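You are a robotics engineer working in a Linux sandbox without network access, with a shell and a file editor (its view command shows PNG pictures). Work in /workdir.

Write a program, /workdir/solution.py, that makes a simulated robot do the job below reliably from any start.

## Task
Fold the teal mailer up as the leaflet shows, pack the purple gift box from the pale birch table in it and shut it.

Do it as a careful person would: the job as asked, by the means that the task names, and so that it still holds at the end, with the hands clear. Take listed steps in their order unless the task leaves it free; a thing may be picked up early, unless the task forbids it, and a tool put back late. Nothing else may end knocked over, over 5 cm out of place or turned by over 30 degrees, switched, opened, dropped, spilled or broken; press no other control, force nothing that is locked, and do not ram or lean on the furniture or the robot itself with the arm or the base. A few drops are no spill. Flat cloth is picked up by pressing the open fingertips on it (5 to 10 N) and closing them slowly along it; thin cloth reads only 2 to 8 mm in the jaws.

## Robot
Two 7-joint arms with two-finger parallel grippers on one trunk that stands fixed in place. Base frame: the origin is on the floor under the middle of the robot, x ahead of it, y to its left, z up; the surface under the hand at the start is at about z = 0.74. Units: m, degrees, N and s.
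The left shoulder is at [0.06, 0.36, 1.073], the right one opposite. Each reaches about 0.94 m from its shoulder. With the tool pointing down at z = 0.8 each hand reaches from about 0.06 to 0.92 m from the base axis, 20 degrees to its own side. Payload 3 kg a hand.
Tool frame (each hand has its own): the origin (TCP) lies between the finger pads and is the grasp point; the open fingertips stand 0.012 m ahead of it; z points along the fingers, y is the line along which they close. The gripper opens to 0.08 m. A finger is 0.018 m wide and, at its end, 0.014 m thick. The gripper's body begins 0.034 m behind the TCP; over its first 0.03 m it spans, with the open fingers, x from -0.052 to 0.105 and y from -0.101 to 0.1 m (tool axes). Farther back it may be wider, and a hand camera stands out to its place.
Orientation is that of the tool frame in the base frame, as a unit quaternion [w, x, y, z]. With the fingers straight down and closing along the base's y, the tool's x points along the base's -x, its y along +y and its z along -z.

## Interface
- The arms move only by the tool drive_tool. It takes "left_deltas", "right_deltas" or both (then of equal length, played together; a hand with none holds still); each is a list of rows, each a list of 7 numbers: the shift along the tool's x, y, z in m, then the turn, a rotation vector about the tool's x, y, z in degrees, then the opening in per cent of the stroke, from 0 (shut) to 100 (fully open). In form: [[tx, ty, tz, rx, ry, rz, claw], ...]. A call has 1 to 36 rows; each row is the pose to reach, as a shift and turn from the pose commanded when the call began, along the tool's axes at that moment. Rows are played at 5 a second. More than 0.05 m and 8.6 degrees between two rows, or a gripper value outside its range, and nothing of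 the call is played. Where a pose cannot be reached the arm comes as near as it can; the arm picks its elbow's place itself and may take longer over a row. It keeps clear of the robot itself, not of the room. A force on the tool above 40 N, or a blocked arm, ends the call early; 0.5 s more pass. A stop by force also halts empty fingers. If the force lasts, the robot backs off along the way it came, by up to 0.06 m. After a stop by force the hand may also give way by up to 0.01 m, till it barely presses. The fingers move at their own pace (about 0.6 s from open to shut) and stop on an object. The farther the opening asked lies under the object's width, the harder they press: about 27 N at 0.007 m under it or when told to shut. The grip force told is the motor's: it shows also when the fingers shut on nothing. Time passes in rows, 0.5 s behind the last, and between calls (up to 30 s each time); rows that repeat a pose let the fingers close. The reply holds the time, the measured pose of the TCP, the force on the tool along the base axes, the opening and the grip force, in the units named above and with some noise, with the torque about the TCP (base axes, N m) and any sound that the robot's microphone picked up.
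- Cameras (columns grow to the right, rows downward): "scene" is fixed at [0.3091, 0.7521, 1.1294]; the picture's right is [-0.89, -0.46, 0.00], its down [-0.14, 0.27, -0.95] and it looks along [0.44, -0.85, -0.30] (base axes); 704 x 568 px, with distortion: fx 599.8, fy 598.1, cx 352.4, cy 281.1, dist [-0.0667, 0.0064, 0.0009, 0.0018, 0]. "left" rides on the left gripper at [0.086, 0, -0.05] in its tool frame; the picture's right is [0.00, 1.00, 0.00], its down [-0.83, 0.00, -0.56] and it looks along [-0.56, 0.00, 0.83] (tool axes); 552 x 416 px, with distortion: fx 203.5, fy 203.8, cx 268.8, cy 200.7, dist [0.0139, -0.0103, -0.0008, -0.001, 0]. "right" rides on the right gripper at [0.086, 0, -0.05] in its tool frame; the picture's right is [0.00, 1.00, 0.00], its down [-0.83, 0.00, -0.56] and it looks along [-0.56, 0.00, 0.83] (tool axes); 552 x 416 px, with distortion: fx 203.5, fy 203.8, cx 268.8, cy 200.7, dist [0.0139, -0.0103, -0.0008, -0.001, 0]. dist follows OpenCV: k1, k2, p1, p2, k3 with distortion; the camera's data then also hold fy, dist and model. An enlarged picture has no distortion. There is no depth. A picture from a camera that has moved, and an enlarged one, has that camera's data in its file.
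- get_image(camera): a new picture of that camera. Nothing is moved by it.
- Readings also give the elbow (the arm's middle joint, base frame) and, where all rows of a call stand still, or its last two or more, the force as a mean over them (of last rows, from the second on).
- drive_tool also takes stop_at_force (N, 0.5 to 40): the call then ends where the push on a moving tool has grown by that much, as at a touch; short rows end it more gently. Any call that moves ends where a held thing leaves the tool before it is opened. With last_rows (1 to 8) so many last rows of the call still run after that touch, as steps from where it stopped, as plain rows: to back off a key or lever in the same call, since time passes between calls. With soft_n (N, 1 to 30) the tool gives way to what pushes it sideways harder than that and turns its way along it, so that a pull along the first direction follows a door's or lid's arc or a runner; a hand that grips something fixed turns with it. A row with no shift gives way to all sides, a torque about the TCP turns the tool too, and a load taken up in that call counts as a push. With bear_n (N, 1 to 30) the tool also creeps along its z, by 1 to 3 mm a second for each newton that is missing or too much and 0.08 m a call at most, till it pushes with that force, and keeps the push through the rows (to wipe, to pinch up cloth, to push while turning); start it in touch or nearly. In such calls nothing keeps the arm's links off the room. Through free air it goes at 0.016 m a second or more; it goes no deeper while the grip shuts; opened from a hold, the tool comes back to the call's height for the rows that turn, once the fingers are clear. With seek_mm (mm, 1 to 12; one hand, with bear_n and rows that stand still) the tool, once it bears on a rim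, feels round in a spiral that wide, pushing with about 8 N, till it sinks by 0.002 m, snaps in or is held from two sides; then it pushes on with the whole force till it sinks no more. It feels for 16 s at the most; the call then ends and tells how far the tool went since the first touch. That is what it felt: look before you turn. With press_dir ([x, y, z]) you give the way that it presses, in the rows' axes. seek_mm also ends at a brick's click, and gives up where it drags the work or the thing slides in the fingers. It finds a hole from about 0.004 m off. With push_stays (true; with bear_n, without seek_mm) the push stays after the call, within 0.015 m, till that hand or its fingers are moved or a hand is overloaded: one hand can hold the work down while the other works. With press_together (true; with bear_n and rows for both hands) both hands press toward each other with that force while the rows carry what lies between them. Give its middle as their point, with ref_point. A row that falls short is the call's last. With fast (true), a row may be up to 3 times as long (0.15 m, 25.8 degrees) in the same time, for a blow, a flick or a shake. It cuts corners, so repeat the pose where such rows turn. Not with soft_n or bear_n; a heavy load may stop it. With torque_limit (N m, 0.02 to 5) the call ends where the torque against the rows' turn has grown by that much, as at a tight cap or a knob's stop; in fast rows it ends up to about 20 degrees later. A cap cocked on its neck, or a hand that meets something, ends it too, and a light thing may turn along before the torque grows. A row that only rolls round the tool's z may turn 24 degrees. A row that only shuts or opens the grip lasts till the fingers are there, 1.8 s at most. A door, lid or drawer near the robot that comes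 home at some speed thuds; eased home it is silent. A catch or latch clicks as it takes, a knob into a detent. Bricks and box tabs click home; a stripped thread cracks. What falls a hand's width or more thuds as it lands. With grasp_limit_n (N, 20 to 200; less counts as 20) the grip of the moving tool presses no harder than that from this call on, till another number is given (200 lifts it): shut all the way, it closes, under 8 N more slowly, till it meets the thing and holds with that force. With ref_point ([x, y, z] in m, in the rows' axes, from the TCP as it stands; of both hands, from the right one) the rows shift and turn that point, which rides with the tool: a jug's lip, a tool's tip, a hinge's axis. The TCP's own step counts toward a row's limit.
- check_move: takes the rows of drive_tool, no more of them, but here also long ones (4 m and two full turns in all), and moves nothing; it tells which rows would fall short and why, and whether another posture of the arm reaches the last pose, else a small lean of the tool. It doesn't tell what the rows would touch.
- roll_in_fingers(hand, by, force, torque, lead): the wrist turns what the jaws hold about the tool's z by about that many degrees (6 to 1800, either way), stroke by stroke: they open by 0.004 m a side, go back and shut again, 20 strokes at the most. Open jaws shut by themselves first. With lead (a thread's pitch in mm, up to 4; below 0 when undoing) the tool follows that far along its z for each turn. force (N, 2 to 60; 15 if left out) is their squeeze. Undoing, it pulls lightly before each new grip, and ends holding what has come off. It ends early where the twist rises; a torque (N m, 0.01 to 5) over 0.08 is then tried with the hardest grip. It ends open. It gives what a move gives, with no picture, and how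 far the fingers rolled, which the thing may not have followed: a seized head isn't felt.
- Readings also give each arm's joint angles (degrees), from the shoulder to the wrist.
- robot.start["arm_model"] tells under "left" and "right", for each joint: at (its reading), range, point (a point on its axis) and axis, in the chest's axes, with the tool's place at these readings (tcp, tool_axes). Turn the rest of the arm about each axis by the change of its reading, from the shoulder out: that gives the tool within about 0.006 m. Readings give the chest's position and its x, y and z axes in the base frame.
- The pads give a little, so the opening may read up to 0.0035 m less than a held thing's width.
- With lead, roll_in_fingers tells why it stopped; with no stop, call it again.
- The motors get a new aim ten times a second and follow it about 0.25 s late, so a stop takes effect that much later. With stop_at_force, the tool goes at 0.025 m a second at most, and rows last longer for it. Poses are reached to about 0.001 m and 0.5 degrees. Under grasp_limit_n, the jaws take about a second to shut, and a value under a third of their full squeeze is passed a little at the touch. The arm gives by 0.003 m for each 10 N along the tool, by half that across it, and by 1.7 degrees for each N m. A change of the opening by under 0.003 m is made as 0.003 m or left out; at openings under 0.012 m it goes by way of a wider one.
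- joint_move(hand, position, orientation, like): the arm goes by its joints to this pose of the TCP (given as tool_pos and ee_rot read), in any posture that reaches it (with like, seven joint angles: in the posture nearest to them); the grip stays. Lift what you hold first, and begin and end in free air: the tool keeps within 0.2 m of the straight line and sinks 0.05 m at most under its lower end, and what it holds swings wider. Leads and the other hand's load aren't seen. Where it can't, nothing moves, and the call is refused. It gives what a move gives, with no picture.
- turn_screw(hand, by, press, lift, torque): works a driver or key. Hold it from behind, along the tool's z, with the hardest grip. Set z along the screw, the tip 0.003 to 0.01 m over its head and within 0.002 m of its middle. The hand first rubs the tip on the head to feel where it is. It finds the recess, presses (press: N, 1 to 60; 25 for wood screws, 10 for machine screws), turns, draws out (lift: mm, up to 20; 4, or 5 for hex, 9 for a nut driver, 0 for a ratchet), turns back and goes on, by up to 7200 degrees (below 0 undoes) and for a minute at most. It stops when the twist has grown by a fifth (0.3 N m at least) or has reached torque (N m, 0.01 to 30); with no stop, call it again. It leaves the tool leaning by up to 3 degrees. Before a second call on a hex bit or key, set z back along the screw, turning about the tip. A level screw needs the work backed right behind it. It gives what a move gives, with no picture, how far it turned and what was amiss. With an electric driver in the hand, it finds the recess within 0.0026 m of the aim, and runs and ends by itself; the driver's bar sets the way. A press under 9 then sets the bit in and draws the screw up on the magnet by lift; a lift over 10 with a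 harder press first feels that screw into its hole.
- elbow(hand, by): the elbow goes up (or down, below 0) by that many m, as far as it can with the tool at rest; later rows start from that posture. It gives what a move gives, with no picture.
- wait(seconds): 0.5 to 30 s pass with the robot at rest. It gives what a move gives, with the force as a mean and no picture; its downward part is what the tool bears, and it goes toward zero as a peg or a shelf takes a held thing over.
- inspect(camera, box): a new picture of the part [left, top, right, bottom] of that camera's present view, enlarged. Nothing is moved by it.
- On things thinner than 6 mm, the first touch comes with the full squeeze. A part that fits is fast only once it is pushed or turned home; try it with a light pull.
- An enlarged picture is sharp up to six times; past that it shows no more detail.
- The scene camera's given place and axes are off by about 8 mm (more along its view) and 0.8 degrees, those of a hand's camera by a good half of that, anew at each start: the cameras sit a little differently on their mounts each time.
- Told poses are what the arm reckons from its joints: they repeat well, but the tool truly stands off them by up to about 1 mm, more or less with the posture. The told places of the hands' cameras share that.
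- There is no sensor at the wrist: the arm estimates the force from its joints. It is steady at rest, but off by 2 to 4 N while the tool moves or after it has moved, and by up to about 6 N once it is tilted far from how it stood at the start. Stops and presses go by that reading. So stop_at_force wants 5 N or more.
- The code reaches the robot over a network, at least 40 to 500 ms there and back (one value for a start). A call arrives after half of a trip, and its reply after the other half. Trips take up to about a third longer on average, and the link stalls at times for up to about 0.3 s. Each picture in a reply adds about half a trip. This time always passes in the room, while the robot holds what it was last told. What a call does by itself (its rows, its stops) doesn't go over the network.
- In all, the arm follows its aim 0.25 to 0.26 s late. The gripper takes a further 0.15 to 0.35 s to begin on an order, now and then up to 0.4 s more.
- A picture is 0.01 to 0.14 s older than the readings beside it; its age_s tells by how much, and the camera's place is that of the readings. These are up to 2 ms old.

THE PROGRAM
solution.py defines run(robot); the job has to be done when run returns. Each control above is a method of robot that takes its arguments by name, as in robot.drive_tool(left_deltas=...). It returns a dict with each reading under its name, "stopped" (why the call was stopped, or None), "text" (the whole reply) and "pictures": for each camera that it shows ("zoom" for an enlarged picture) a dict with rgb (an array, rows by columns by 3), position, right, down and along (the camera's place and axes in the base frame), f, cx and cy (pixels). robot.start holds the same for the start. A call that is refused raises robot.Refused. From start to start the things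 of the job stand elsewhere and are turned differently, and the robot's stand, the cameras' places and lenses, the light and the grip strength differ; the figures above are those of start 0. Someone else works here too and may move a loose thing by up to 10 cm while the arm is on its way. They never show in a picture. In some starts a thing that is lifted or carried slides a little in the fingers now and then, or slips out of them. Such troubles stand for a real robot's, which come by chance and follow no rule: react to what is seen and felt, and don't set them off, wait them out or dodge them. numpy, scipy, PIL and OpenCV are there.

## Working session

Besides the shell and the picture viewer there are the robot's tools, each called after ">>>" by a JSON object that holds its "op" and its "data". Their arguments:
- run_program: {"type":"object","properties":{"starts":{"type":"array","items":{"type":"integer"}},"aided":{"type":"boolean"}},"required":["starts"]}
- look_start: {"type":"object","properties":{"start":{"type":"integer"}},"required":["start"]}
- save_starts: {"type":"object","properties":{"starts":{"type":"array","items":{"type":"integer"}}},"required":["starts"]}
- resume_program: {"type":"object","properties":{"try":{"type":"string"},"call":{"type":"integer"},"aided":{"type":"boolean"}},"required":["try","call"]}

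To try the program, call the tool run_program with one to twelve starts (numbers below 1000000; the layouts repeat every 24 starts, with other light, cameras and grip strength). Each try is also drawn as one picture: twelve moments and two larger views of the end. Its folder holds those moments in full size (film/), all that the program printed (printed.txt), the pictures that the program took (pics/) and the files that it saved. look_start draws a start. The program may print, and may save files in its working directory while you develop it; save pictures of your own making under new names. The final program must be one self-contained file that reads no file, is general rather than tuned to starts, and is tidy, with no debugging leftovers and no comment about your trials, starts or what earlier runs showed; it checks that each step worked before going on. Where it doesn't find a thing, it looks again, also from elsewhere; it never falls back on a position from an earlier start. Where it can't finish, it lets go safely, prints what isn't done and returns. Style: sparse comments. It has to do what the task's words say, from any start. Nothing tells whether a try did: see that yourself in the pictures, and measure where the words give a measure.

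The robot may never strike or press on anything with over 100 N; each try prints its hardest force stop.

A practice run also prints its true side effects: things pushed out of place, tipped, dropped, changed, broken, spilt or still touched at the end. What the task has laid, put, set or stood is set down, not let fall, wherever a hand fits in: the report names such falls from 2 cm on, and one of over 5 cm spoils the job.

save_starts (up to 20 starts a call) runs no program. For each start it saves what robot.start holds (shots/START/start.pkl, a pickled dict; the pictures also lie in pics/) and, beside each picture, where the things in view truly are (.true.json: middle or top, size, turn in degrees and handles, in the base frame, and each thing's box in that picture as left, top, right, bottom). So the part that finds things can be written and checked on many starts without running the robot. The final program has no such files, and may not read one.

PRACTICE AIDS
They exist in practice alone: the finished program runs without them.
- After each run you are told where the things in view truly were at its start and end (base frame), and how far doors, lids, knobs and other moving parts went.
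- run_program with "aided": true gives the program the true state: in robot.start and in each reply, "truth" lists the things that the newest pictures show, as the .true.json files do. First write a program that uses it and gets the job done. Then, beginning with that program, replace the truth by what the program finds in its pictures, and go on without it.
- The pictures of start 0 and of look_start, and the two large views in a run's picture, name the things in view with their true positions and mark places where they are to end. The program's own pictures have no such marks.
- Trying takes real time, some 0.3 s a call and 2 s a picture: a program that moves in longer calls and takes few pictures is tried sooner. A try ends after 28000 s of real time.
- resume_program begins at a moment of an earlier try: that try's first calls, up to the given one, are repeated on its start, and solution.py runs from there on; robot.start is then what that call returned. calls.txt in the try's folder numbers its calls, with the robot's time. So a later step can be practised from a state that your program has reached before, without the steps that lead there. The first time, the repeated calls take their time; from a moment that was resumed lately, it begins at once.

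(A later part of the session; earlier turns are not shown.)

View /workdir/runs/003_start0/pics/001_zoom.png

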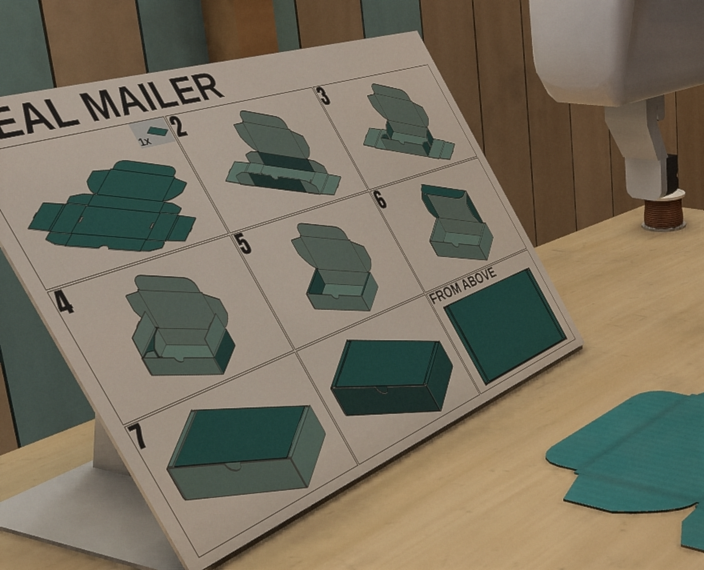

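>>> {"op": "run_program", "data": {"starts": [113,119,324,331,338,345,352,359,366,373,380,387]}}

```text
start 113: the program ran to its end; ended at 759 s after 293 calls; force stops 0; side effects: none; picture: runs/103_start113/film.png
truly, at the start (base frame, m): teal mailer middle [0.65, 0.157, 0.741], turned -63.0 degrees; gift box middle [0.627, -0.122, 0.75], turned 35.0 degrees; teal mailer inside top [0.654, 0.159, 0.742], turned -63.0 degrees; gift box middle [0.69, -0.28, 0.75], turned 3.0 degrees; teal mailer right inner wall middle [0.722, 0.019, 0.741], turned to 0.0 degrees (shut 90.0, open 0.0); teal mailer right front ear middle [0.635, 0.031, 0.741], turned to -0.0 degrees (shut 90.0, open 0.0); teal mailer right wall top middle [0.711, 0.04, 0.741], turned to 0.0 degrees (shut 90.0, open 0.0); teal mailer left inner wall middle [0.578, 0.296, 0.741], turned to 0.0 degrees (shut 90.0, open 0.0); teal mailer left wall top middle [0.589, 0.275, 0.741], turned to 0.0 degrees (shut 90.0, open 0.0); teal mailer left front ear middle [0.538, 0.217, 0.741], turned to -0.0 degrees (shut 90.0, open 0.0); teal mailer right outer wall middle [0.7, 0.061, 0.741], turned to -0.0 degrees (shut 90.0, open 0.0); teal mailer left outer wall middle [0.6, 0.253, 0.741], turned to -0.0 degrees (shut 90.0, open 0.0); teal mailer left back ear middle [0.665, 0.283, 0.741], turned to 0.0 degrees (shut 90.0, open 0.0); gift box middle [0.69, 0.4, 0.75], turned 5.0 degrees; teal mailer right back ear middle [0.762, 0.097, 0.741], turned to 0.0 degrees (shut 90.0, open 0.0); teal mailer front wall middle [0.586, 0.124, 0.741], turned to 0.0 degrees (shut 90.0, open 0.0)
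truly, at the end (base frame, m): teal mailer middle [0.578, -0.015, 0.741], turned -85.0 degrees; gift box middle [0.58, -0.016, 0.752], turned 95.0 degrees; teal mailer inside top [0.582, -0.014, 0.742], turned -85.0 degrees; teal mailer right wall top middle [0.586, -0.098, 0.785], turned to 86.6 degrees (shut 90.0, open 0.0); teal mailer left wall top middle [0.571, 0.069, 0.785], turned to 92.8 degrees (shut 90.0, open 0.0); teal mailer right outer wall middle [0.586, -0.1, 0.763], turned to 89.4 degrees (shut 90.0, open 0.0); teal mailer right lid wing middle [0.584, -0.091, 0.767], turned to 94.2 degrees (shut 90.0, open 0.0); teal mailer right inner wall middle [0.586, -0.095, 0.764], turned to 92.4 degrees (shut 90.0, open 0.0); teal mailer left outer wall middle [0.571, 0.071, 0.763], turned to 89.4 degrees (shut 90.0, open 0.0); teal mailer left inner wall middle [0.571, 0.066, 0.763], turned to 86.3 degrees (shut 90.0, open 0.0); teal mailer left lid wing middle [0.571, 0.059, 0.768], turned to 103.3 degrees (shut 90.0, open 0.0); gift box middle [0.69, -0.28, 0.75], turned 3.0 degrees; teal mailer lid middle [0.579, -0.015, 0.783], turned to 91.5 degrees (shut 90.0, open 0.0); teal mailer front wall middle [0.527, -0.019, 0.763], turned to 89.4 degrees (shut 90.0, open 0.0); teal mailer tuck flap middle [0.53, -0.019, 0.762], turned to 87.9 degrees (shut 90.0, open 0.0); gift box middle [0.69, 0.4, 0.75], turned 5.0 degrees
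truly, parts that move: teal mailer right inner wall turns from 90 (shut) to 0 (open) degrees: 0 at the start, 0 to 104.9 on the way, 92.4 at the end; teal mailer right front ear turns from 90 (shut) to 0 (open) degrees: -0 at the start, -10.3 to 142.6 on the way, 89.4 at the end; teal mailer right wall top turns from 90 (shut) to 0 (open) degrees: 0 at the start, -0.2 to 92.1 on the way, 86.6 at the end; teal mailer left inner wall turns from 90 (shut) to 0 (open) degrees: 0 at the start, 0 to 106.8 on the way, 86.3 at the end; teal mailer left wall top turns from 90 (shut) to 0 (open) degrees: 0 at the start, -0.2 to 100.1 on the way, 92.8 at the end; teal mailer left front ear turns from 90 (shut) to 0 (open) degrees: -0 at the start, -10.3 to 142.5 on the way, 89.4 at the end; teal mailer right outer wall turns from 90 (shut) to 0 (open) degrees: -0 at the start, -0 to 90.6 on the way, 89.4 at the end; teal mailer left outer wall turns from 90 (shut) to 0 (open) degrees: -0 at the start, -0 to 90.6 on the way, 89.4 at the end
Done: the mailer is folded, packed and shut.

start 119: the program ran to its end; ended at 832 s after 278 calls; force stops 0; side effects: none; picture: runs/103_start119/film.png
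truly, at the start (base frame, m): teal mailer middle [0.681, 0.177, 0.741], turned 11.0 degrees; gift box middle [0.609, -0.098, 0.75], turned 49.0 degrees; teal mailer inside top [0.68, 0.181, 0.742], turned 11.0 degrees; teal mailer left lid wing middle [0.56, 0.303, 0.741], turned to 0.0 degrees (shut 90.0, open 0.0); teal mailer left back ear middle [0.564, 0.226, 0.741], turned to 0.0 degrees (shut 90.0, open 0.0); gift box middle [0.69, -0.23, 0.75], turned 3.0 degrees; teal mailer left inner wall middle [0.528, 0.146, 0.741], turned to 0.0 degrees (shut 90.0, open 0.0); teal mailer left front ear middle [0.592, 0.086, 0.741], turned to -0.0 degrees (shut 90.0, open 0.0); teal mailer left wall top middle [0.551, 0.151, 0.741], turned to 0.0 degrees (shut 90.0, open 0.0); teal mailer left outer wall middle [0.575, 0.155, 0.741], turned to -0.0 degrees (shut 90.0, open 0.0); teal mailer lid middle [0.652, 0.319, 0.741], turned to -0.0 degrees (shut 90.0, open 0.0); teal mailer back wall middle [0.666, 0.248, 0.741], turned to -0.0 degrees (shut 90.0, open 0.0); teal mailer front wall middle [0.695, 0.105, 0.741], turned to 0.0 degrees (shut 90.0, open 0.0); teal mailer tuck flap middle [0.639, 0.386, 0.741], turned to -0.0 degrees (shut 90.0, open 0.0); gift box middle [0.69, 0.45, 0.75], turned 5.0 degrees; teal mailer right lid wing middle [0.743, 0.34, 0.741], turned to 0.0 degrees (shut 90.0, open 0.0)
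truly, at the end (base frame, m): teal mailer middle [0.588, -0.015, 0.741], turned -82.0 degrees; gift box middle [0.589, -0.016, 0.752], turned 99.0 degrees; teal mailer inside top [0.592, -0.014, 0.742], turned -82.0 degrees; teal mailer right wall top middle [0.601, -0.098, 0.785], turned to 87.0 degrees (shut 90.0, open 0.0); teal mailer left wall top middle [0.576, 0.068, 0.785], turned to 86.9 degrees (shut 90.0, open 0.0); teal mailer right outer wall middle [0.601, -0.1, 0.763], turned to 89.4 degrees (shut 90.0, open 0.0); teal mailer right lid wing middle [0.598, -0.09, 0.767], turned to 95.5 degrees (shut 90.0, open 0.0); teal mailer right inner wall middle [0.6, -0.095, 0.764], turned to 92.0 degrees (shut 90.0, open 0.0); teal mailer left outer wall middle [0.576, 0.07, 0.763], turned to 89.4 degrees (shut 90.0, open 0.0); teal mailer left inner wall middle [0.576, 0.065, 0.764], turned to 92.1 degrees (shut 90.0, open 0.0); gift box middle [0.69, -0.23, 0.75], turned 3.0 degrees; teal mailer left lid wing middle [0.576, 0.058, 0.768], turned to 103.3 degrees (shut 90.0, open 0.0); teal mailer lid middle [0.589, -0.015, 0.783], turned to 91.3 degrees (shut 90.0, open 0.0); teal mailer front wall middle [0.538, -0.022, 0.763], turned to 89.4 degrees (shut 90.0, open 0.0); teal mailer tuck flap middle [0.54, -0.022, 0.762], turned to 88.1 degrees (shut 90.0, open 0.0); teal mailer back wall middle [0.638, -0.007, 0.763], turned to 91.1 degrees (shut 90.0, open 0.0)
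truly, parts that move: teal mailer left lid wing turns from 90 (shut) to 0 (open) degrees: 0 at the start, -11.2 to 172 on the way, 103.3 at the end; teal mailer left back ear turns from 90 (shut) to 0 (open) degrees: 0 at the start, 0 to 144.6 on the way, 89.4 at the end; teal mailer left inner wall turns from 90 (shut) to 0 (open) degrees: 0 at the start, 0 to 106.2 on the way, 92.1 at the end; teal mailer left front ear turns from 90 (shut) to 0 (open) degrees: -0 at the start, -10.4 to 141.8 on the way, 89.4 at the end; teal mailer left wall top turns from 90 (shut) to 0 (open) degrees: 0 at the start, -0.2 to 100 on the way, 86.9 at the end; teal mailer left outer wall turns from 90 (shut) to 0 (open) degrees: -0 at the start, -0 to 90.6 on the way, 89.4 at the end; teal mailer lid turns from 90 (shut) to 0 (open) degrees: -0 at the start, -80.4 to 91.3 on the way, 91.3 at the end; teal mailer back wall turns from 90 (shut) to 0 (open) degrees: -0 at the start, -0 to 134.9 on the way, 91.1 at the end
Done: the mailer is folded, packed and shut.

start 324: the program ran to its end; ended at 714 s after 279 calls; force stops 0; side effects: none; picture: runs/103_start324/film.png
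truly, at the start (base frame, m): teal mailer middle [0.652, 0.009, 0.741], turned -89.0 degrees; gift box middle [0.713, -0.206, 0.75], turned -157.0 degrees; teal mailer inside top [0.656, 0.009, 0.742], turned -89.0 degrees; gift box middle [0.69, -0.33, 0.75], turned 3.0 degrees; teal mailer left front ear middle [0.579, 0.113, 0.741], turned to -0.0 degrees (shut 90.0, open 0.0); teal mailer left wall top middle [0.649, 0.142, 0.741], turned to 0.0 degrees (shut 90.0, open 0.0); teal mailer left inner wall middle [0.649, 0.165, 0.741], turned to 0.0 degrees (shut 90.0, open 0.0); teal mailer left outer wall middle [0.65, 0.117, 0.741], turned to -0.0 degrees (shut 90.0, open 0.0); teal mailer front wall middle [0.579, 0.008, 0.741], turned to 0.0 degrees (shut 90.0, open 0.0); teal mailer right inner wall middle [0.654, -0.147, 0.741], turned to 0.0 degrees (shut 90.0, open 0.0); teal mailer right wall top middle [0.654, -0.123, 0.741], turned to 0.0 degrees (shut 90.0, open 0.0); teal mailer left back ear middle [0.721, 0.116, 0.741], turned to 0.0 degrees (shut 90.0, open 0.0); teal mailer right front ear middle [0.582, -0.097, 0.741], turned to -0.0 degrees (shut 90.0, open 0.0); teal mailer right outer wall middle [0.653, -0.099, 0.741], turned to -0.0 degrees (shut 90.0, open 0.0); teal mailer back wall middle [0.725, 0.01, 0.741], turned to -0.0 degrees (shut 90.0, open 0.0); teal mailer right back ear middle [0.725, -0.095, 0.741], turned to 0.0 degrees (shut 90.0, open 0.0)
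truly, at the end (base frame, m): teal mailer middle [0.583, -0.016, 0.741], turned -85.0 degrees; gift box middle [0.582, -0.018, 0.752], turned -85.0 degrees; teal mailer inside top [0.587, -0.016, 0.742], turned -85.0 degrees; teal mailer right wall top middle [0.591, -0.099, 0.785], turned to 89.3 degrees (shut 90.0, open 0.0); teal mailer left wall top middle [0.576, 0.068, 0.785], turned to 89.9 degrees (shut 90.0, open 0.0); teal mailer right outer wall middle [0.591, -0.102, 0.763], turned to 89.4 degrees (shut 90.0, open 0.0); teal mailer right lid wing middle [0.589, -0.092, 0.767], turned to 94.3 degrees (shut 90.0, open 0.0); teal mailer right inner wall middle [0.59, -0.097, 0.764], turned to 89.8 degrees (shut 90.0, open 0.0); teal mailer left outer wall middle [0.575, 0.07, 0.763], turned to 89.4 degrees (shut 90.0, open 0.0); teal mailer left inner wall middle [0.576, 0.065, 0.764], turned to 89.2 degrees (shut 90.0, open 0.0); teal mailer left lid wing middle [0.575, 0.058, 0.768], turned to 103.3 degrees (shut 90.0, open 0.0); gift box middle [0.69, -0.33, 0.75], turned 3.0 degrees; gift box middle [0.69, 0.35, 0.75], turned 5.0 degrees; teal mailer lid middle [0.584, -0.016, 0.783], turned to 91.5 degrees (shut 90.0, open 0.0); teal mailer front wall middle [0.532, -0.021, 0.763], turned to 89.4 degrees (shut 90.0, open 0.0); teal mailer tuck flap middle [0.534, -0.021, 0.762], turned to 87.9 degrees (shut 90.0, open 0.0)
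truly, parts that move: teal mailer left front ear turns from 90 (shut) to 0 (open) degrees: -0 at the start, -10.5 to 142.3 on the way, 89.4 at the end; teal mailer left wall top turns from 90 (shut) to 0 (open) degrees: 0 at the start, -0.2 to 99.4 on the way, 89.9 at the end; teal mailer left inner wall turns from 90 (shut) to 0 (open) degrees: 0 at the start, 0 to 105.5 on the way, 89.2 at the end; teal mailer left outer wall turns from 90 (shut) to 0 (open) degrees: -0 at the start, -0 to 90.6 on the way, 89.4 at the end; teal mailer front wall turns from 90 (shut) to 0 (open) degrees: 0 at the start, 0 to 142.5 on the way, 89.4 at the end; teal mailer right inner wall turns from 90 (shut) to 0 (open) degrees: 0 at the start, 0 to 105.1 on the way, 89.8 at the end; teal mailer right wall top turns from 90 (shut) to 0 (open) degrees: 0 at the start, -0.2 to 96.1 on the way, 89.3 at the end; teal mailer left back ear turns from 90 (shut) to 0 (open) degrees: 0 at the start, 0 to 142 on the way, 89.4 at the end
Done: the mailer is folded, packed and shut.

start 331: the program ran to its end; ended at 846 s after 297 calls; force stops 0; side effects: none; picture: runs/103_start331/film.png
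truly, at the start (base frame, m): teal mailer middle [0.615, 0.209, 0.741], turned -94.0 degrees; gift box middle [0.604, -0.027, 0.75], turned 128.0 degrees; teal mailer inside top [0.619, 0.209, 0.742], turned -94.0 degrees; teal mailer left front ear middle [0.552, 0.319, 0.741], turned to -0.0 degrees (shut 90.0, open 0.0); teal mailer left inner wall middle [0.627, 0.364, 0.741], turned to 0.0 degrees (shut 90.0, open 0.0); teal mailer left wall top middle [0.625, 0.341, 0.741], turned to 0.0 degrees (shut 90.0, open 0.0); teal mailer left outer wall middle [0.623, 0.316, 0.741], turned to -0.0 degrees (shut 90.0, open 0.0); gift box middle [0.69, 0.5, 0.75], turned 5.0 degrees; gift box middle [0.69, -0.18, 0.75], turned 3.0 degrees; teal mailer front wall middle [0.543, 0.214, 0.741], turned to 0.0 degrees (shut 90.0, open 0.0); teal mailer left back ear middle [0.694, 0.308, 0.741], turned to 0.0 degrees (shut 90.0, open 0.0); teal mailer right inner wall middle [0.603, 0.053, 0.741], turned to 0.0 degrees (shut 90.0, open 0.0); teal mailer right wall top middle [0.605, 0.077, 0.741], turned to 0.0 degrees (shut 90.0, open 0.0); teal mailer right outer wall middle [0.607, 0.101, 0.741], turned to -0.0 degrees (shut 90.0, open 0.0); teal mailer right back ear middle [0.678, 0.099, 0.741], turned to 0.0 degrees (shut 90.0, open 0.0); teal mailer back wall middle [0.688, 0.203, 0.741], turned to -0.0 degrees (shut 90.0, open 0.0)
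truly, at the end (base frame, m): teal mailer middle [0.578, -0.015, 0.741], turned -85.0 degrees; gift box middle [0.577, -0.015, 0.752], turned 94.0 degrees; teal mailer inside top [0.582, -0.015, 0.742], turned -85.0 degrees; teal mailer right wall top middle [0.585, -0.099, 0.785], turned to 92.0 degrees (shut 90.0, open 0.0); teal mailer left wall top middle [0.571, 0.068, 0.785], turned to 90.4 degrees (shut 90.0, open 0.0); teal mailer right outer wall middle [0.585, -0.101, 0.763], turned to 89.4 degrees (shut 90.0, open 0.0); teal mailer right lid wing middle [0.583, -0.091, 0.767], turned to 95.2 degrees (shut 90.0, open 0.0); teal mailer right inner wall middle [0.584, -0.096, 0.764], turned to 87.0 degrees (shut 90.0, open 0.0); teal mailer left outer wall middle [0.571, 0.071, 0.763], turned to 89.4 degrees (shut 90.0, open 0.0); teal mailer left inner wall middle [0.571, 0.066, 0.764], turned to 88.6 degrees (shut 90.0, open 0.0); teal mailer left lid wing middle [0.57, 0.058, 0.768], turned to 103.3 degrees (shut 90.0, open 0.0); gift box middle [0.69, -0.18, 0.75], turned 3.0 degrees; teal mailer lid middle [0.578, -0.015, 0.783], turned to 91.5 degrees (shut 90.0, open 0.0); teal mailer front wall middle [0.527, -0.019, 0.763], turned to 89.4 degrees (shut 90.0, open 0.0); teal mailer tuck flap middle [0.529, -0.019, 0.762], turned to 87.9 degrees (shut 90.0, open 0.0); teal mailer back wall middle [0.628, -0.011, 0.763], turned to 90.9 degrees (shut 90.0, open 0.0)
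truly, parts that move: teal mailer left front ear turns from 90 (shut) to 0 (open) degrees: -0 at the start, -10.5 to 142.9 on the way, 89.4 at the end; teal mailer left inner wall turns from 90 (shut) to 0 (open) degrees: 0 at the start, 0 to 105.7 on the way, 88.6 at the end; teal mailer left wall top turns from 90 (shut) to 0 (open) degrees: 0 at the start, -0.2 to 99.1 on the way, 90.4 at the end; teal mailer left outer wall turns from 90 (shut) to 0 (open) degrees: -0 at the start, -0 to 90.6 on the way, 89.4 at the end; teal mailer front wall turns from 90 (shut) to 0 (open) degrees: 0 at the start, 0 to 142.5 on the way, 89.4 at the end; teal mailer left back ear turns from 90 (shut) to 0 (open) degrees: 0 at the start, 0 to 140.9 on the way, 89.4 at the end; teal mailer right inner wall turns from 90 (shut) to 0 (open) degrees: 0 at the start, 0 to 107.8 on the way, 87 at the end; teal mailer right wall top turns from 90 (shut) to 0 (open) degrees: 0 at the start, -0.2 to 92.2 on the way, 92 at the end
Done: the mailer is folded, packed and shut.

start 338: the program ran to its end; ended at 854 s after 299 calls; force stops 2, the hardest at 48 N; side effects: none; picture: runs/103_start338/film.png
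truly, at the start (base frame, m): teal mailer middle [0.643, 0.185, 0.741], turned -90.0 degrees; gift box middle [0.714, -0.098, 0.75], turned -50.0 degrees; teal mailer inside top [0.647, 0.185, 0.742], turned -90.0 degrees; teal mailer left front ear middle [0.571, 0.29, 0.741], turned to -0.0 degrees (shut 90.0, open 0.0); teal mailer front wall middle [0.57, 0.185, 0.741], turned to 0.0 degrees (shut 90.0, open 0.0); teal mailer left outer wall middle [0.643, 0.293, 0.741], turned to -0.0 degrees (shut 90.0, open 0.0); teal mailer left wall top middle [0.643, 0.318, 0.741], turned to 0.0 degrees (shut 90.0, open 0.0); teal mailer left inner wall middle [0.643, 0.341, 0.741], turned to 0.0 degrees (shut 90.0, open 0.0); gift box middle [0.69, -0.23, 0.75], turned 3.0 degrees; teal mailer right front ear middle [0.572, 0.08, 0.741], turned to -0.0 degrees (shut 90.0, open 0.0); teal mailer left back ear middle [0.714, 0.291, 0.741], turned to 0.0 degrees (shut 90.0, open 0.0); teal mailer right inner wall middle [0.643, 0.029, 0.741], turned to 0.0 degrees (shut 90.0, open 0.0); gift box middle [0.69, 0.45, 0.75], turned 5.0 degrees; teal mailer right wall top middle [0.643, 0.053, 0.741], turned to 0.0 degrees (shut 90.0, open 0.0); teal mailer back wall middle [0.716, 0.185, 0.741], turned to -0.0 degrees (shut 90.0, open 0.0); teal mailer right outer wall middle [0.643, 0.077, 0.741], turned to -0.0 degrees (shut 90.0, open 0.0)
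truly, at the end (base frame, m): teal mailer middle [0.573, -0.013, 0.741], turned -85.0 degrees; gift box middle [0.573, -0.015, 0.752], turned -85.0 degrees; teal mailer inside top [0.577, -0.013, 0.742], turned -85.0 degrees; teal mailer right wall top middle [0.581, -0.097, 0.785], turned to 88.8 degrees (shut 90.0, open 0.0); teal mailer left wall top middle [0.566, 0.07, 0.785], turned to 90.8 degrees (shut 90.0, open 0.0); teal mailer right outer wall middle [0.581, -0.099, 0.763], turned to 89.4 degrees (shut 90.0, open 0.0); teal mailer right lid wing middle [0.578, -0.089, 0.767], turned to 94.8 degrees (shut 90.0, open 0.0); teal mailer right inner wall middle [0.58, -0.094, 0.764], turned to 90.3 degrees (shut 90.0, open 0.0); teal mailer left outer wall middle [0.566, 0.072, 0.763], turned to 89.4 degrees (shut 90.0, open 0.0); teal mailer left inner wall middle [0.566, 0.067, 0.764], turned to 88.3 degrees (shut 90.0, open 0.0); teal mailer left lid wing middle [0.565, 0.06, 0.768], turned to 103.4 degrees (shut 90.0, open 0.0); gift box middle [0.69, -0.23, 0.75], turned 3.0 degrees; teal mailer lid middle [0.574, -0.013, 0.783], turned to 91.2 degrees (shut 90.0, open 0.0); teal mailer front wall middle [0.522, -0.018, 0.763], turned to 89.4 degrees (shut 90.0, open 0.0); teal mailer tuck flap middle [0.524, -0.018, 0.762], turned to 88.2 degrees (shut 90.0, open 0.0); teal mailer back wall middle [0.624, -0.009, 0.763], turned to 91.2 degrees (shut 90.0, open 0.0)
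truly, parts that move: teal mailer left front ear turns from 90 (shut) to 0 (open) degrees: -0 at the start, -8.3 to 143 on the way, 89.4 at the end; teal mailer front wall turns from 90 (shut) to 0 (open) degrees: 0 at the start, -0.1 to 141.5 on the way, 89.4 at the end; teal mailer left outer wall turns from 90 (shut) to 0 (open) degrees: -0 at the start, -0 to 90.6 on the way, 89.4 at the end; teal mailer left wall top turns from 90 (shut) to 0 (open) degrees: 0 at the start, -0.2 to 101.5 on the way, 90.8 at the end; teal mailer left inner wall turns from 90 (shut) to 0 (open) degrees: 0 at the start, 0 to 104.3 on the way, 88.3 at the end; teal mailer right front ear turns from 90 (shut) to 0 (open) degrees: -0 at the start, -8.3 to 143.5 on the way, 89.4 at the end; teal mailer left back ear turns from 90 (shut) to 0 (open) degrees: 0 at the start, -1.6 to 142.8 on the way, 89.4 at the end; teal mailer right inner wall turns from 90 (shut) to 0 (open) degrees: 0 at the start, 0 to 107.2 on the way, 90.3 at the end
Done: the mailer is folded, packed and shut.

start 345: the program ran to its end; ended at 704 s after 284 calls; force stops 0; side effects: none; picture: runs/103_start345/film.png
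truly, at the start (base frame, m): teal mailer middle [0.706, 0.19, 0.741], turned 34.0 degrees; gift box middle [0.635, -0.076, 0.75], turned -76.0 degrees; teal mailer inside top [0.703, 0.193, 0.742], turned 34.0 degrees; teal mailer left lid wing middle [0.546, 0.26, 0.741], turned to 0.0 degrees (shut 90.0, open 0.0); teal mailer tuck flap middle [0.587, 0.367, 0.741], turned to -0.0 degrees (shut 90.0, open 0.0); teal mailer lid middle [0.625, 0.31, 0.741], turned to -0.0 degrees (shut 90.0, open 0.0); teal mailer left back ear middle [0.579, 0.191, 0.741], turned to 0.0 degrees (shut 90.0, open 0.0); teal mailer back wall middle [0.665, 0.251, 0.741], turned to -0.0 degrees (shut 90.0, open 0.0); teal mailer left wall top middle [0.596, 0.116, 0.741], turned to 0.0 degrees (shut 90.0, open 0.0); teal mailer left outer wall middle [0.616, 0.13, 0.741], turned to -0.0 degrees (shut 90.0, open 0.0); teal mailer left inner wall middle [0.576, 0.103, 0.741], turned to 0.0 degrees (shut 90.0, open 0.0); teal mailer right lid wing middle [0.701, 0.364, 0.741], turned to 0.0 degrees (shut 90.0, open 0.0); gift box middle [0.74, -0.18, 0.75], turned 3.0 degrees; teal mailer left front ear middle [0.658, 0.072, 0.741], turned to -0.0 degrees (shut 90.0, open 0.0); teal mailer right back ear middle [0.753, 0.308, 0.741], turned to 0.0 degrees (shut 90.0, open 0.0); gift box middle [0.74, 0.5, 0.75], turned 5.0 degrees
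truly, at the end (base frame, m): teal mailer middle [0.636, -0.016, 0.741], turned -86.0 degrees; gift box middle [0.636, -0.017, 0.752], turned -87.0 degrees; teal mailer inside top [0.64, -0.016, 0.742], turned -86.0 degrees; teal mailer right wall top middle [0.641, -0.1, 0.785], turned to 87.5 degrees (shut 90.0, open 0.0); teal mailer left wall top middle [0.63, 0.067, 0.785], turned to 87.7 degrees (shut 90.0, open 0.0); teal mailer right outer wall middle [0.641, -0.102, 0.763], turned to 89.4 degrees (shut 90.0, open 0.0); teal mailer right lid wing middle [0.639, -0.093, 0.767], turned to 93.8 degrees (shut 90.0, open 0.0); teal mailer right inner wall middle [0.641, -0.097, 0.764], turned to 91.5 degrees (shut 90.0, open 0.0); teal mailer left outer wall middle [0.63, 0.07, 0.763], turned to 89.4 degrees (shut 90.0, open 0.0); teal mailer left inner wall middle [0.63, 0.064, 0.764], turned to 91.3 degrees (shut 90.0, open 0.0); teal mailer left lid wing middle [0.629, 0.057, 0.768], turned to 103.4 degrees (shut 90.0, open 0.0); gift box middle [0.74, -0.18, 0.75], turned 3.0 degrees; teal mailer lid middle [0.636, -0.016, 0.783], turned to 91.5 degrees (shut 90.0, open 0.0); teal mailer front wall middle [0.584, -0.02, 0.763], turned to 89.4 degrees (shut 90.0, open 0.0); teal mailer tuck flap middle [0.587, -0.02, 0.762], turned to 87.9 degrees (shut 90.0, open 0.0); teal mailer back wall middle [0.686, -0.013, 0.763], turned to 90.9 degrees (shut 90.0, open 0.0)
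truly, parts that move: teal mailer left lid wing turns from 90 (shut) to 0 (open) degrees: 0 at the start, -8.9 to 172 on the way, 103.4 at the end; teal mailer tuck flap turns from 90 (shut) to 0 (open) degrees: -0 at the start, -0 to 129 on the way, 87.9 at the end; teal mailer lid turns from 90 (shut) to 0 (open) degrees: -0 at the start, -79.4 to 91.5 on the way, 91.5 at the end; teal mailer left back ear turns from 90 (shut) to 0 (open) degrees: 0 at the start, 0 to 143.3 on the way, 89.4 at the end; teal mailer back wall turns from 90 (shut) to 0 (open) degrees: -0 at the start, -0 to 136.7 on the way, 90.9 at the end; teal mailer left wall top turns from 90 (shut) to 0 (open) degrees: 0 at the start, -0.2 to 99.9 on the way, 87.7 at the end; teal mailer left outer wall turns from 90 (shut) to 0 (open) degrees: -0 at the start, -0 to 90.5 on the way, 89.4 at the end; teal mailer left inner wall turns from 90 (shut) to 0 (open) degrees: 0 at the start, 0 to 107.2 on the way, 91.3 at the end
Done: the mailer is folded, packed and shut.

start 352: the program ran to its end; ended at 725 s after 284 calls; force stops 0; side effects: none; picture: runs/103_start352/film.png
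truly, at the start (base frame, m): teal mailer middle [0.648, 0.067, 0.741], turned -47.0 degrees; gift box middle [0.767, -0.185, 0.75], turned -88.0 degrees; teal mailer inside top [0.651, 0.07, 0.742], turned -47.0 degrees; teal mailer left back ear middle [0.629, 0.193, 0.741], turned to 0.0 degrees (shut 90.0, open 0.0); teal mailer left inner wall middle [0.542, 0.182, 0.741], turned to 0.0 degrees (shut 90.0, open 0.0); teal mailer left lid wing middle [0.693, 0.236, 0.741], turned to 0.0 degrees (shut 90.0, open 0.0); teal mailer left wall top middle [0.558, 0.165, 0.741], turned to 0.0 degrees (shut 90.0, open 0.0); teal mailer left outer wall middle [0.575, 0.147, 0.741], turned to -0.0 degrees (shut 90.0, open 0.0); teal mailer back wall middle [0.702, 0.117, 0.741], turned to -0.0 degrees (shut 90.0, open 0.0); teal mailer left front ear middle [0.524, 0.096, 0.741], turned to -0.0 degrees (shut 90.0, open 0.0); gift box middle [0.74, 0.4, 0.75], turned 5.0 degrees; teal mailer lid middle [0.755, 0.165, 0.741], turned to -0.0 degrees (shut 90.0, open 0.0); teal mailer tuck flap middle [0.805, 0.212, 0.741], turned to -0.0 degrees (shut 90.0, open 0.0); teal mailer right front ear middle [0.666, -0.058, 0.741], turned to -0.0 degrees (shut 90.0, open 0.0); gift box middle [0.74, -0.28, 0.75], turned 3.0 degrees; teal mailer front wall middle [0.594, 0.018, 0.741], turned to 0.0 degrees (shut 90.0, open 0.0)
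truly, at the end (base frame, m): teal mailer middle [0.631, -0.013, 0.741], turned -86.0 degrees; gift box middle [0.63, -0.015, 0.752], turned -86.0 degrees; teal mailer inside top [0.635, -0.013, 0.742], turned -86.0 degrees; teal mailer right wall top middle [0.637, -0.096, 0.785], turned to 87.3 degrees (shut 90.0, open 0.0); teal mailer left wall top middle [0.624, 0.071, 0.785], turned to 89.1 degrees (shut 90.0, open 0.0); teal mailer right outer wall middle [0.637, -0.099, 0.763], turned to 89.4 degrees (shut 90.0, open 0.0); teal mailer right lid wing middle [0.635, -0.089, 0.767], turned to 94.1 degrees (shut 90.0, open 0.0); teal mailer right inner wall middle [0.637, -0.094, 0.764], turned to 91.8 degrees (shut 90.0, open 0.0); teal mailer left outer wall middle [0.624, 0.073, 0.763], turned to 89.4 degrees (shut 90.0, open 0.0); teal mailer left inner wall middle [0.625, 0.068, 0.764], turned to 89.9 degrees (shut 90.0, open 0.0); teal mailer left lid wing middle [0.624, 0.061, 0.768], turned to 103.2 degrees (shut 90.0, open 0.0); gift box middle [0.74, -0.28, 0.75], turned 3.0 degrees; teal mailer lid middle [0.631, -0.013, 0.783], turned to 91.4 degrees (shut 90.0, open 0.0); teal mailer front wall middle [0.58, -0.017, 0.763], turned to 89.4 degrees (shut 90.0, open 0.0); teal mailer tuck flap middle [0.582, -0.017, 0.762], turned to 88.0 degrees (shut 90.0, open 0.0); gift box middle [0.74, 0.4, 0.75], turned 5.0 degrees
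truly, parts that move: teal mailer left back ear turns from 90 (shut) to 0 (open) degrees: 0 at the start, 0 to 140.4 on the way, 89.4 at the end; teal mailer left inner wall turns from 90 (shut) to 0 (open) degrees: 0 at the start, 0 to 107.8 on the way, 89.9 at the end; teal mailer left lid wing turns from 90 (shut) to 0 (open) degrees: 0 at the start, -11 to 172 on the way, 103.2 at the end; teal mailer left wall top turns from 90 (shut) to 0 (open) degrees: 0 at the start, -0.2 to 99.5 on the way, 89.1 at the end; teal mailer left outer wall turns from 90 (shut) to 0 (open) degrees: -0 at the start, -0 to 90.6 on the way, 89.4 at the end; teal mailer back wall turns from 90 (shut) to 0 (open) degrees: -0 at the start, -0 to 135.5 on the way, 91 at the end; teal mailer left front ear turns from 90 (shut) to 0 (open) degrees: -0 at the start, -8.6 to 142.5 on the way, 89.4 at the end; teal mailer lid turns from 90 (shut) to 0 (open) degrees: -0 at the start, -79.2 to 91.4 on the way, 91.4 at the end
Done: the mailer is folded, packed and shut.

start 359: the program ran to its end; ended at 720 s after 282 calls; force stops 0; side effects: none; picture: runs/103_start359/film.png
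truly, at the start (base frame, m): teal mailer middle [0.681, 0.177, 0.741], turned 11.0 degrees; gift box middle [0.609, -0.098, 0.75], turned 49.0 degrees; teal mailer inside top [0.68, 0.181, 0.742], turned 11.0 degrees; gift box middle [0.69, -0.23, 0.75], turned 3.0 degrees; teal mailer left front ear middle [0.592, 0.086, 0.741], turned to -0.0 degrees (shut 90.0, open 0.0); teal mailer left lid wing middle [0.56, 0.303, 0.741], turned to 0.0 degrees (shut 90.0, open 0.0); teal mailer front wall middle [0.695, 0.105, 0.741], turned to 0.0 degrees (shut 90.0, open 0.0); teal mailer tuck flap middle [0.639, 0.386, 0.741], turned to -0.0 degrees (shut 90.0, open 0.0); teal mailer left back ear middle [0.564, 0.226, 0.741], turned to 0.0 degrees (shut 90.0, open 0.0); teal mailer lid middle [0.652, 0.319, 0.741], turned to -0.0 degrees (shut 90.0, open 0.0); teal mailer left outer wall middle [0.575, 0.155, 0.741], turned to -0.0 degrees (shut 90.0, open 0.0); teal mailer left wall top middle [0.551, 0.151, 0.741], turned to 0.0 degrees (shut 90.0, open 0.0); gift box middle [0.69, 0.45, 0.75], turned 5.0 degrees; teal mailer left inner wall middle [0.528, 0.146, 0.741], turned to 0.0 degrees (shut 90.0, open 0.0); teal mailer back wall middle [0.666, 0.248, 0.741], turned to -0.0 degrees (shut 90.0, open 0.0); teal mailer right front ear middle [0.798, 0.127, 0.741], turned to -0.0 degrees (shut 90.0, open 0.0)
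truly, at the end (base frame, m): teal mailer middle [0.585, -0.018, 0.741], turned -85.0 degrees; gift box middle [0.585, -0.02, 0.752], turned 94.0 degrees; teal mailer inside top [0.589, -0.018, 0.742], turned -85.0 degrees; teal mailer right wall top middle [0.592, -0.101, 0.785], turned to 90.1 degrees (shut 90.0, open 0.0); teal mailer left wall top middle [0.577, 0.065, 0.785], turned to 89.7 degrees (shut 90.0, open 0.0); teal mailer right outer wall middle [0.593, -0.104, 0.763], turned to 89.4 degrees (shut 90.0, open 0.0); teal mailer right lid wing middle [0.59, -0.094, 0.767], turned to 94.3 degrees (shut 90.0, open 0.0); teal mailer right inner wall middle [0.592, -0.099, 0.764], turned to 89.0 degrees (shut 90.0, open 0.0); gift box middle [0.69, -0.23, 0.75], turned 3.0 degrees; teal mailer left outer wall middle [0.577, 0.068, 0.763], turned to 89.4 degrees (shut 90.0, open 0.0); teal mailer left inner wall middle [0.578, 0.063, 0.764], turned to 89.3 degrees (shut 90.0, open 0.0); teal mailer left lid wing middle [0.577, 0.055, 0.768], turned to 103.4 degrees (shut 90.0, open 0.0); teal mailer lid middle [0.585, -0.018, 0.783], turned to 91.4 degrees (shut 90.0, open 0.0); teal mailer front wall middle [0.534, -0.023, 0.763], turned to 89.4 degrees (shut 90.0, open 0.0); teal mailer tuck flap middle [0.536, -0.023, 0.762], turned to 87.9 degrees (shut 90.0, open 0.0); teal mailer back wall middle [0.635, -0.013, 0.763], turned to 90.9 degrees (shut 90.0, open 0.0)
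truly, parts that move: teal mailer left front ear turns from 90 (shut) to 0 (open) degrees: -0 at the start, -10.1 to 142.3 on the way, 89.4 at the end; teal mailer left lid wing turns from 90 (shut) to 0 (open) degrees: 0 at the start, -12.5 to 172 on the way, 103.4 at the end; teal mailer front wall turns from 90 (shut) to 0 (open) degrees: 0 at the start, 0 to 142.3 on the way, 89.4 at the end; teal mailer tuck flap turns from 90 (shut) to 0 (open) degrees: -0 at the start, -0 to 131.5 on the way, 87.9 at the end; teal mailer left back ear turns from 90 (shut) to 0 (open) degrees: 0 at the start, 0 to 142.8 on the way, 89.4 at the end; teal mailer lid turns from 90 (shut) to 0 (open) degrees: -0 at the start, -80.6 to 91.5 on the way, 91.4 at the end; teal mailer left outer wall turns from 90 (shut) to 0 (open) degrees: -0 at the start, -0.1 to 90.6 on the way, 89.4 at the end; teal mailer left wall top turns from 90 (shut) to 0 (open) degrees: 0 at the start, -0.2 to 100.1 on the way, 89.7 at the end
Done: the mailer is folded, packed and shut.

start 366: the program ran to its end; ended at 706 s after 282 calls; force stops 0; side effects: none; picture: runs/103_start366/film.png
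truly, at the start (base frame, m): teal mailer middle [0.649, 0.255, 0.741], turned 0.0 degrees; gift box middle [0.568, -0.061, 0.75], turned -17.0 degrees; teal mailer inside top [0.649, 0.259, 0.742], turned 0.0 degrees; teal mailer left inner wall middle [0.493, 0.256, 0.741], turned to -0.0 degrees (shut 90.0, open 0.0); teal mailer left wall top middle [0.517, 0.255, 0.741], turned to -0.0 degrees (shut 90.0, open 0.0); teal mailer left back ear middle [0.545, 0.327, 0.741], turned to 0.0 degrees (shut 90.0, open 0.0); gift box middle [0.69, -0.13, 0.75], turned 3.0 degrees; teal mailer left outer wall middle [0.541, 0.255, 0.741], turned to -0.0 degrees (shut 90.0, open 0.0); teal mailer left lid wing middle [0.557, 0.403, 0.741], turned to 0.0 degrees (shut 90.0, open 0.0); teal mailer left front ear middle [0.544, 0.184, 0.741], turned to -0.0 degrees (shut 90.0, open 0.0); teal mailer back wall middle [0.65, 0.328, 0.741], turned to -0.0 degrees (shut 90.0, open 0.0); teal mailer lid middle [0.65, 0.4, 0.741], turned to -0.0 degrees (shut 90.0, open 0.0); teal mailer tuck flap middle [0.65, 0.469, 0.741], turned to -0.0 degrees (shut 90.0, open 0.0); teal mailer front wall middle [0.649, 0.182, 0.741], turned to 0.0 degrees (shut 90.0, open 0.0); teal mailer right front ear middle [0.754, 0.183, 0.741], turned to -0.0 degrees (shut 90.0, open 0.0)
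truly, at the end (base frame, m): teal mailer middle [0.585, 0.035, 0.741], turned -85.0 degrees; gift box middle [0.586, 0.034, 0.752], turned -85.0 degrees; teal mailer inside top [0.589, 0.036, 0.742], turned -85.0 degrees; teal mailer right wall top middle [0.592, -0.048, 0.785], turned to 87.3 degrees (shut 90.0, open 0.0); teal mailer left wall top middle [0.578, 0.119, 0.785], turned to 89.0 degrees (shut 90.0, open 0.0); teal mailer right outer wall middle [0.593, -0.051, 0.763], turned to 89.4 degrees (shut 90.0, open 0.0); teal mailer right lid wing middle [0.59, -0.041, 0.767], turned to 94.5 degrees (shut 90.0, open 0.0); teal mailer right inner wall middle [0.592, -0.045, 0.764], turned to 91.8 degrees (shut 90.0, open 0.0); teal mailer left outer wall middle [0.578, 0.121, 0.763], turned to 89.4 degrees (shut 90.0, open 0.0); teal mailer left inner wall middle [0.578, 0.116, 0.764], turned to 90.1 degrees (shut 90.0, open 0.0); teal mailer left lid wing middle [0.577, 0.109, 0.768], turned to 103.4 degrees (shut 90.0, open 0.0); gift box middle [0.69, -0.13, 0.75], turned 3.0 degrees; teal mailer lid middle [0.586, 0.035, 0.783], turned to 91.4 degrees (shut 90.0, open 0.0); teal mailer front wall middle [0.534, 0.031, 0.763], turned to 89.4 degrees (shut 90.0, open 0.0); teal mailer tuck flap middle [0.536, 0.031, 0.762], turned to 87.9 degrees (shut 90.0, open 0.0); teal mailer back wall middle [0.636, 0.04, 0.763], turned to 90.9 degrees (shut 90.0, open 0.0)
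truly, parts that move: teal mailer left inner wall turns from 90 (shut) to 0 (open) degrees: -0 at the start, -0 to 105.4 on the way, 90.1 at the end; teal mailer left wall top turns from 90 (shut) to 0 (open) degrees: -0 at the start, -0.2 to 100.4 on the way, 89 at the end; teal mailer left back ear turns from 90 (shut) to 0 (open) degrees: 0 at the start, 0 to 144.6 on the way, 89.4 at the end; teal mailer left outer wall turns from 90 (shut) to 0 (open) degrees: -0 at the start, -0 to 90.6 on the way, 89.4 at the end; teal mailer left lid wing turns from 90 (shut) to 0 (open) degrees: 0 at the start, -10.9 to 172 on the way, 103.4 at the end; teal mailer left front ear turns from 90 (shut) to 0 (open) degrees: -0 at the start, -9.4 to 141.1 on the way, 89.4 at the end; teal mailer back wall turns from 90 (shut) to 0 (open) degrees: -0 at the start, -0.1 to 136.4 on the way, 90.9 at the end; teal mailer lid turns from 90 (shut) to 0 (open) degrees: -0 at the start, -80.2 to 91.4 on the way, 91.4 at the end
Done: the mailer is folded, packed and shut.

start 373: the program ran to its end; ended at 830 s after 283 calls; force stops 0; side effects: none; picture: runs/103_start373/film.png
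truly, at the start (base frame, m): teal mailer middle [0.673, -0.001, 0.741], turned -23.0 degrees; gift box middle [0.664, -0.166, 0.75], turned 49.0 degrees; teal mailer inside top [0.674, 0.002, 0.742], turned -23.0 degrees; teal mailer left lid wing middle [0.644, 0.171, 0.741], turned to 0.0 degrees (shut 90.0, open 0.0); teal mailer left back ear middle [0.604, 0.105, 0.741], turned to 0.0 degrees (shut 90.0, open 0.0); teal mailer lid middle [0.729, 0.132, 0.741], turned to -0.0 degrees (shut 90.0, open 0.0); teal mailer tuck flap middle [0.756, 0.195, 0.741], turned to -0.0 degrees (shut 90.0, open 0.0); teal mailer back wall middle [0.701, 0.066, 0.741], turned to -0.0 degrees (shut 90.0, open 0.0); teal mailer left outer wall middle [0.573, 0.041, 0.741], turned to -0.0 degrees (shut 90.0, open 0.0); teal mailer left wall top middle [0.551, 0.05, 0.741], turned to -0.0 degrees (shut 90.0, open 0.0); teal mailer left inner wall middle [0.529, 0.059, 0.741], turned to -0.0 degrees (shut 90.0, open 0.0); gift box middle [0.74, 0.35, 0.75], turned 5.0 degrees; teal mailer right lid wing middle [0.816, 0.098, 0.741], turned to 0.0 degrees (shut 90.0, open 0.0); teal mailer right back ear middle [0.797, 0.023, 0.741], turned to 0.0 degrees (shut 90.0, open 0.0); teal mailer left front ear middle [0.548, -0.026, 0.741], turned to -0.0 degrees (shut 90.0, open 0.0); gift box middle [0.74, -0.33, 0.75], turned 3.0 degrees
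truly, at the end (base frame, m): teal mailer middle [0.636, -0.015, 0.741], turned -86.0 degrees; gift box middle [0.636, -0.016, 0.752], turned 94.0 degrees; teal mailer inside top [0.64, -0.014, 0.742], turned -86.0 degrees; teal mailer right wall top middle [0.642, -0.098, 0.785], turned to 89.5 degrees (shut 90.0, open 0.0); teal mailer left wall top middle [0.63, 0.069, 0.785], turned to 95.2 degrees (shut 90.0, open 0.0); teal mailer right front ear middle [0.612, -0.1, 0.762], turned to 89.4 degrees (shut 90.0, open 0.0); teal mailer right outer wall middle [0.642, -0.1, 0.763], turned to 89.4 degrees (shut 90.0, open 0.0); teal mailer right lid wing middle [0.64, -0.09, 0.767], turned to 95.4 degrees (shut 90.0, open 0.0); teal mailer right inner wall middle [0.641, -0.095, 0.764], turned to 89.6 degrees (shut 90.0, open 0.0); teal mailer left outer wall middle [0.63, 0.071, 0.763], turned to 89.4 degrees (shut 90.0, open 0.0); teal mailer left inner wall middle [0.63, 0.066, 0.763], turned to 83.9 degrees (shut 90.0, open 0.0); teal mailer left lid wing middle [0.629, 0.059, 0.768], turned to 103.3 degrees (shut 90.0, open 0.0); gift box middle [0.74, -0.33, 0.75], turned 3.0 degrees; gift box middle [0.74, 0.35, 0.75], turned 5.0 degrees; teal mailer lid middle [0.636, -0.014, 0.783], turned to 91.4 degrees (shut 90.0, open 0.0); teal mailer front wall middle [0.585, -0.018, 0.763], turned to 89.4 degrees (shut 90.0, open 0.0)
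truly, parts that move: teal mailer left lid wing turns from 90 (shut) to 0 (open) degrees: 0 at the start, -10.8 to 172 on the way, 103.3 at the end; teal mailer left back ear turns from 90 (shut) to 0 (open) degrees: 0 at the start, 0 to 144.6 on the way, 89.4 at the end; teal mailer lid turns from 90 (shut) to 0 (open) degrees: -0 at the start, -80 to 91.5 on the way, 91.4 at the end; teal mailer tuck flap turns from 90 (shut) to 0 (open) degrees: -0 at the start, -0 to 127.6 on the way, 87.9 at the end; teal mailer back wall turns from 90 (shut) to 0 (open) degrees: -0 at the start, -0.1 to 135.6 on the way, 90.9 at the end; teal mailer left outer wall turns from 90 (shut) to 0 (open) degrees: -0 at the start, -0 to 90.6 on the way, 89.4 at the end; teal mailer left wall top turns from 90 (shut) to 0 (open) degrees: -0 at the start, -0.2 to 98.7 on the way, 95.2 at the end; teal mailer left inner wall turns from 90 (shut) to 0 (open) degrees: -0 at the start, -0 to 96.1 on the way, 83.9 at the end
Done: the mailer is folded, packed and shut.

start 380: the program ran to its end; ended at 763 s after 293 calls; force stops 0; side effects: none; picture: runs/103_start380/film.png
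truly, at the start (base frame, m): teal mailer middle [0.676, 0.162, 0.741], turned -62.0 degrees; gift box middle [0.573, -0.083, 0.75], turned -140.0 degrees; teal mailer inside top [0.679, 0.164, 0.742], turned -62.0 degrees; teal mailer left inner wall middle [0.602, 0.299, 0.741], turned to 0.0 degrees (shut 90.0, open 0.0); teal mailer left wall top middle [0.613, 0.278, 0.741], turned to 0.0 degrees (shut 90.0, open 0.0); teal mailer left outer wall middle [0.625, 0.257, 0.741], turned to -0.0 degrees (shut 90.0, open 0.0); teal mailer left back ear middle [0.689, 0.288, 0.741], turned to 0.0 degrees (shut 90.0, open 0.0); teal mailer left front ear middle [0.563, 0.221, 0.741], turned to -0.0 degrees (shut 90.0, open 0.0); gift box middle [0.69, 0.45, 0.75], turned 5.0 degrees; teal mailer left lid wing middle [0.762, 0.313, 0.741], turned to 0.0 degrees (shut 90.0, open 0.0); teal mailer back wall middle [0.74, 0.196, 0.741], turned to -0.0 degrees (shut 90.0, open 0.0); teal mailer front wall middle [0.612, 0.127, 0.741], turned to 0.0 degrees (shut 90.0, open 0.0); teal mailer lid middle [0.803, 0.23, 0.741], turned to -0.0 degrees (shut 90.0, open 0.0); teal mailer tuck flap middle [0.864, 0.262, 0.741], turned to -0.0 degrees (shut 90.0, open 0.0); teal mailer right outer wall middle [0.727, 0.067, 0.741], turned to -0.0 degrees (shut 90.0, open 0.0); teal mailer right back ear middle [0.788, 0.103, 0.741], turned to 0.0 degrees (shut 90.0, open 0.0)
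truly, at the end (base frame, m): teal mailer middle [0.582, -0.012, 0.741], turned -87.0 degrees; gift box middle [0.583, -0.013, 0.752], turned -87.0 degrees; teal mailer inside top [0.586, -0.012, 0.742], turned -87.0 degrees; teal mailer right wall top middle [0.587, -0.096, 0.785], turned to 86.1 degrees (shut 90.0, open 0.0); teal mailer left wall top middle [0.577, 0.071, 0.785], turned to 88.2 degrees (shut 90.0, open 0.0); teal mailer right front ear middle [0.557, -0.097, 0.762], turned to 89.4 degrees (shut 90.0, open 0.0); teal mailer right outer wall middle [0.587, -0.098, 0.763], turned to 89.4 degrees (shut 90.0, open 0.0); teal mailer right lid wing middle [0.585, -0.088, 0.767], turned to 94.4 degrees (shut 90.0, open 0.0); teal mailer right inner wall middle [0.587, -0.093, 0.764], turned to 93.0 degrees (shut 90.0, open 0.0); teal mailer left outer wall middle [0.577, 0.074, 0.763], turned to 89.4 degrees (shut 90.0, open 0.0); teal mailer left inner wall middle [0.578, 0.069, 0.764], turned to 90.8 degrees (shut 90.0, open 0.0); teal mailer left lid wing middle [0.577, 0.062, 0.768], turned to 103.3 degrees (shut 90.0, open 0.0); gift box middle [0.69, -0.23, 0.75], turned 3.0 degrees; teal mailer lid middle [0.583, -0.012, 0.783], turned to 91.5 degrees (shut 90.0, open 0.0); teal mailer front wall middle [0.531, -0.015, 0.763], turned to 89.4 degrees (shut 90.0, open 0.0); teal mailer tuck flap middle [0.533, -0.015, 0.762], turned to 87.9 degrees (shut 90.0, open 0.0)
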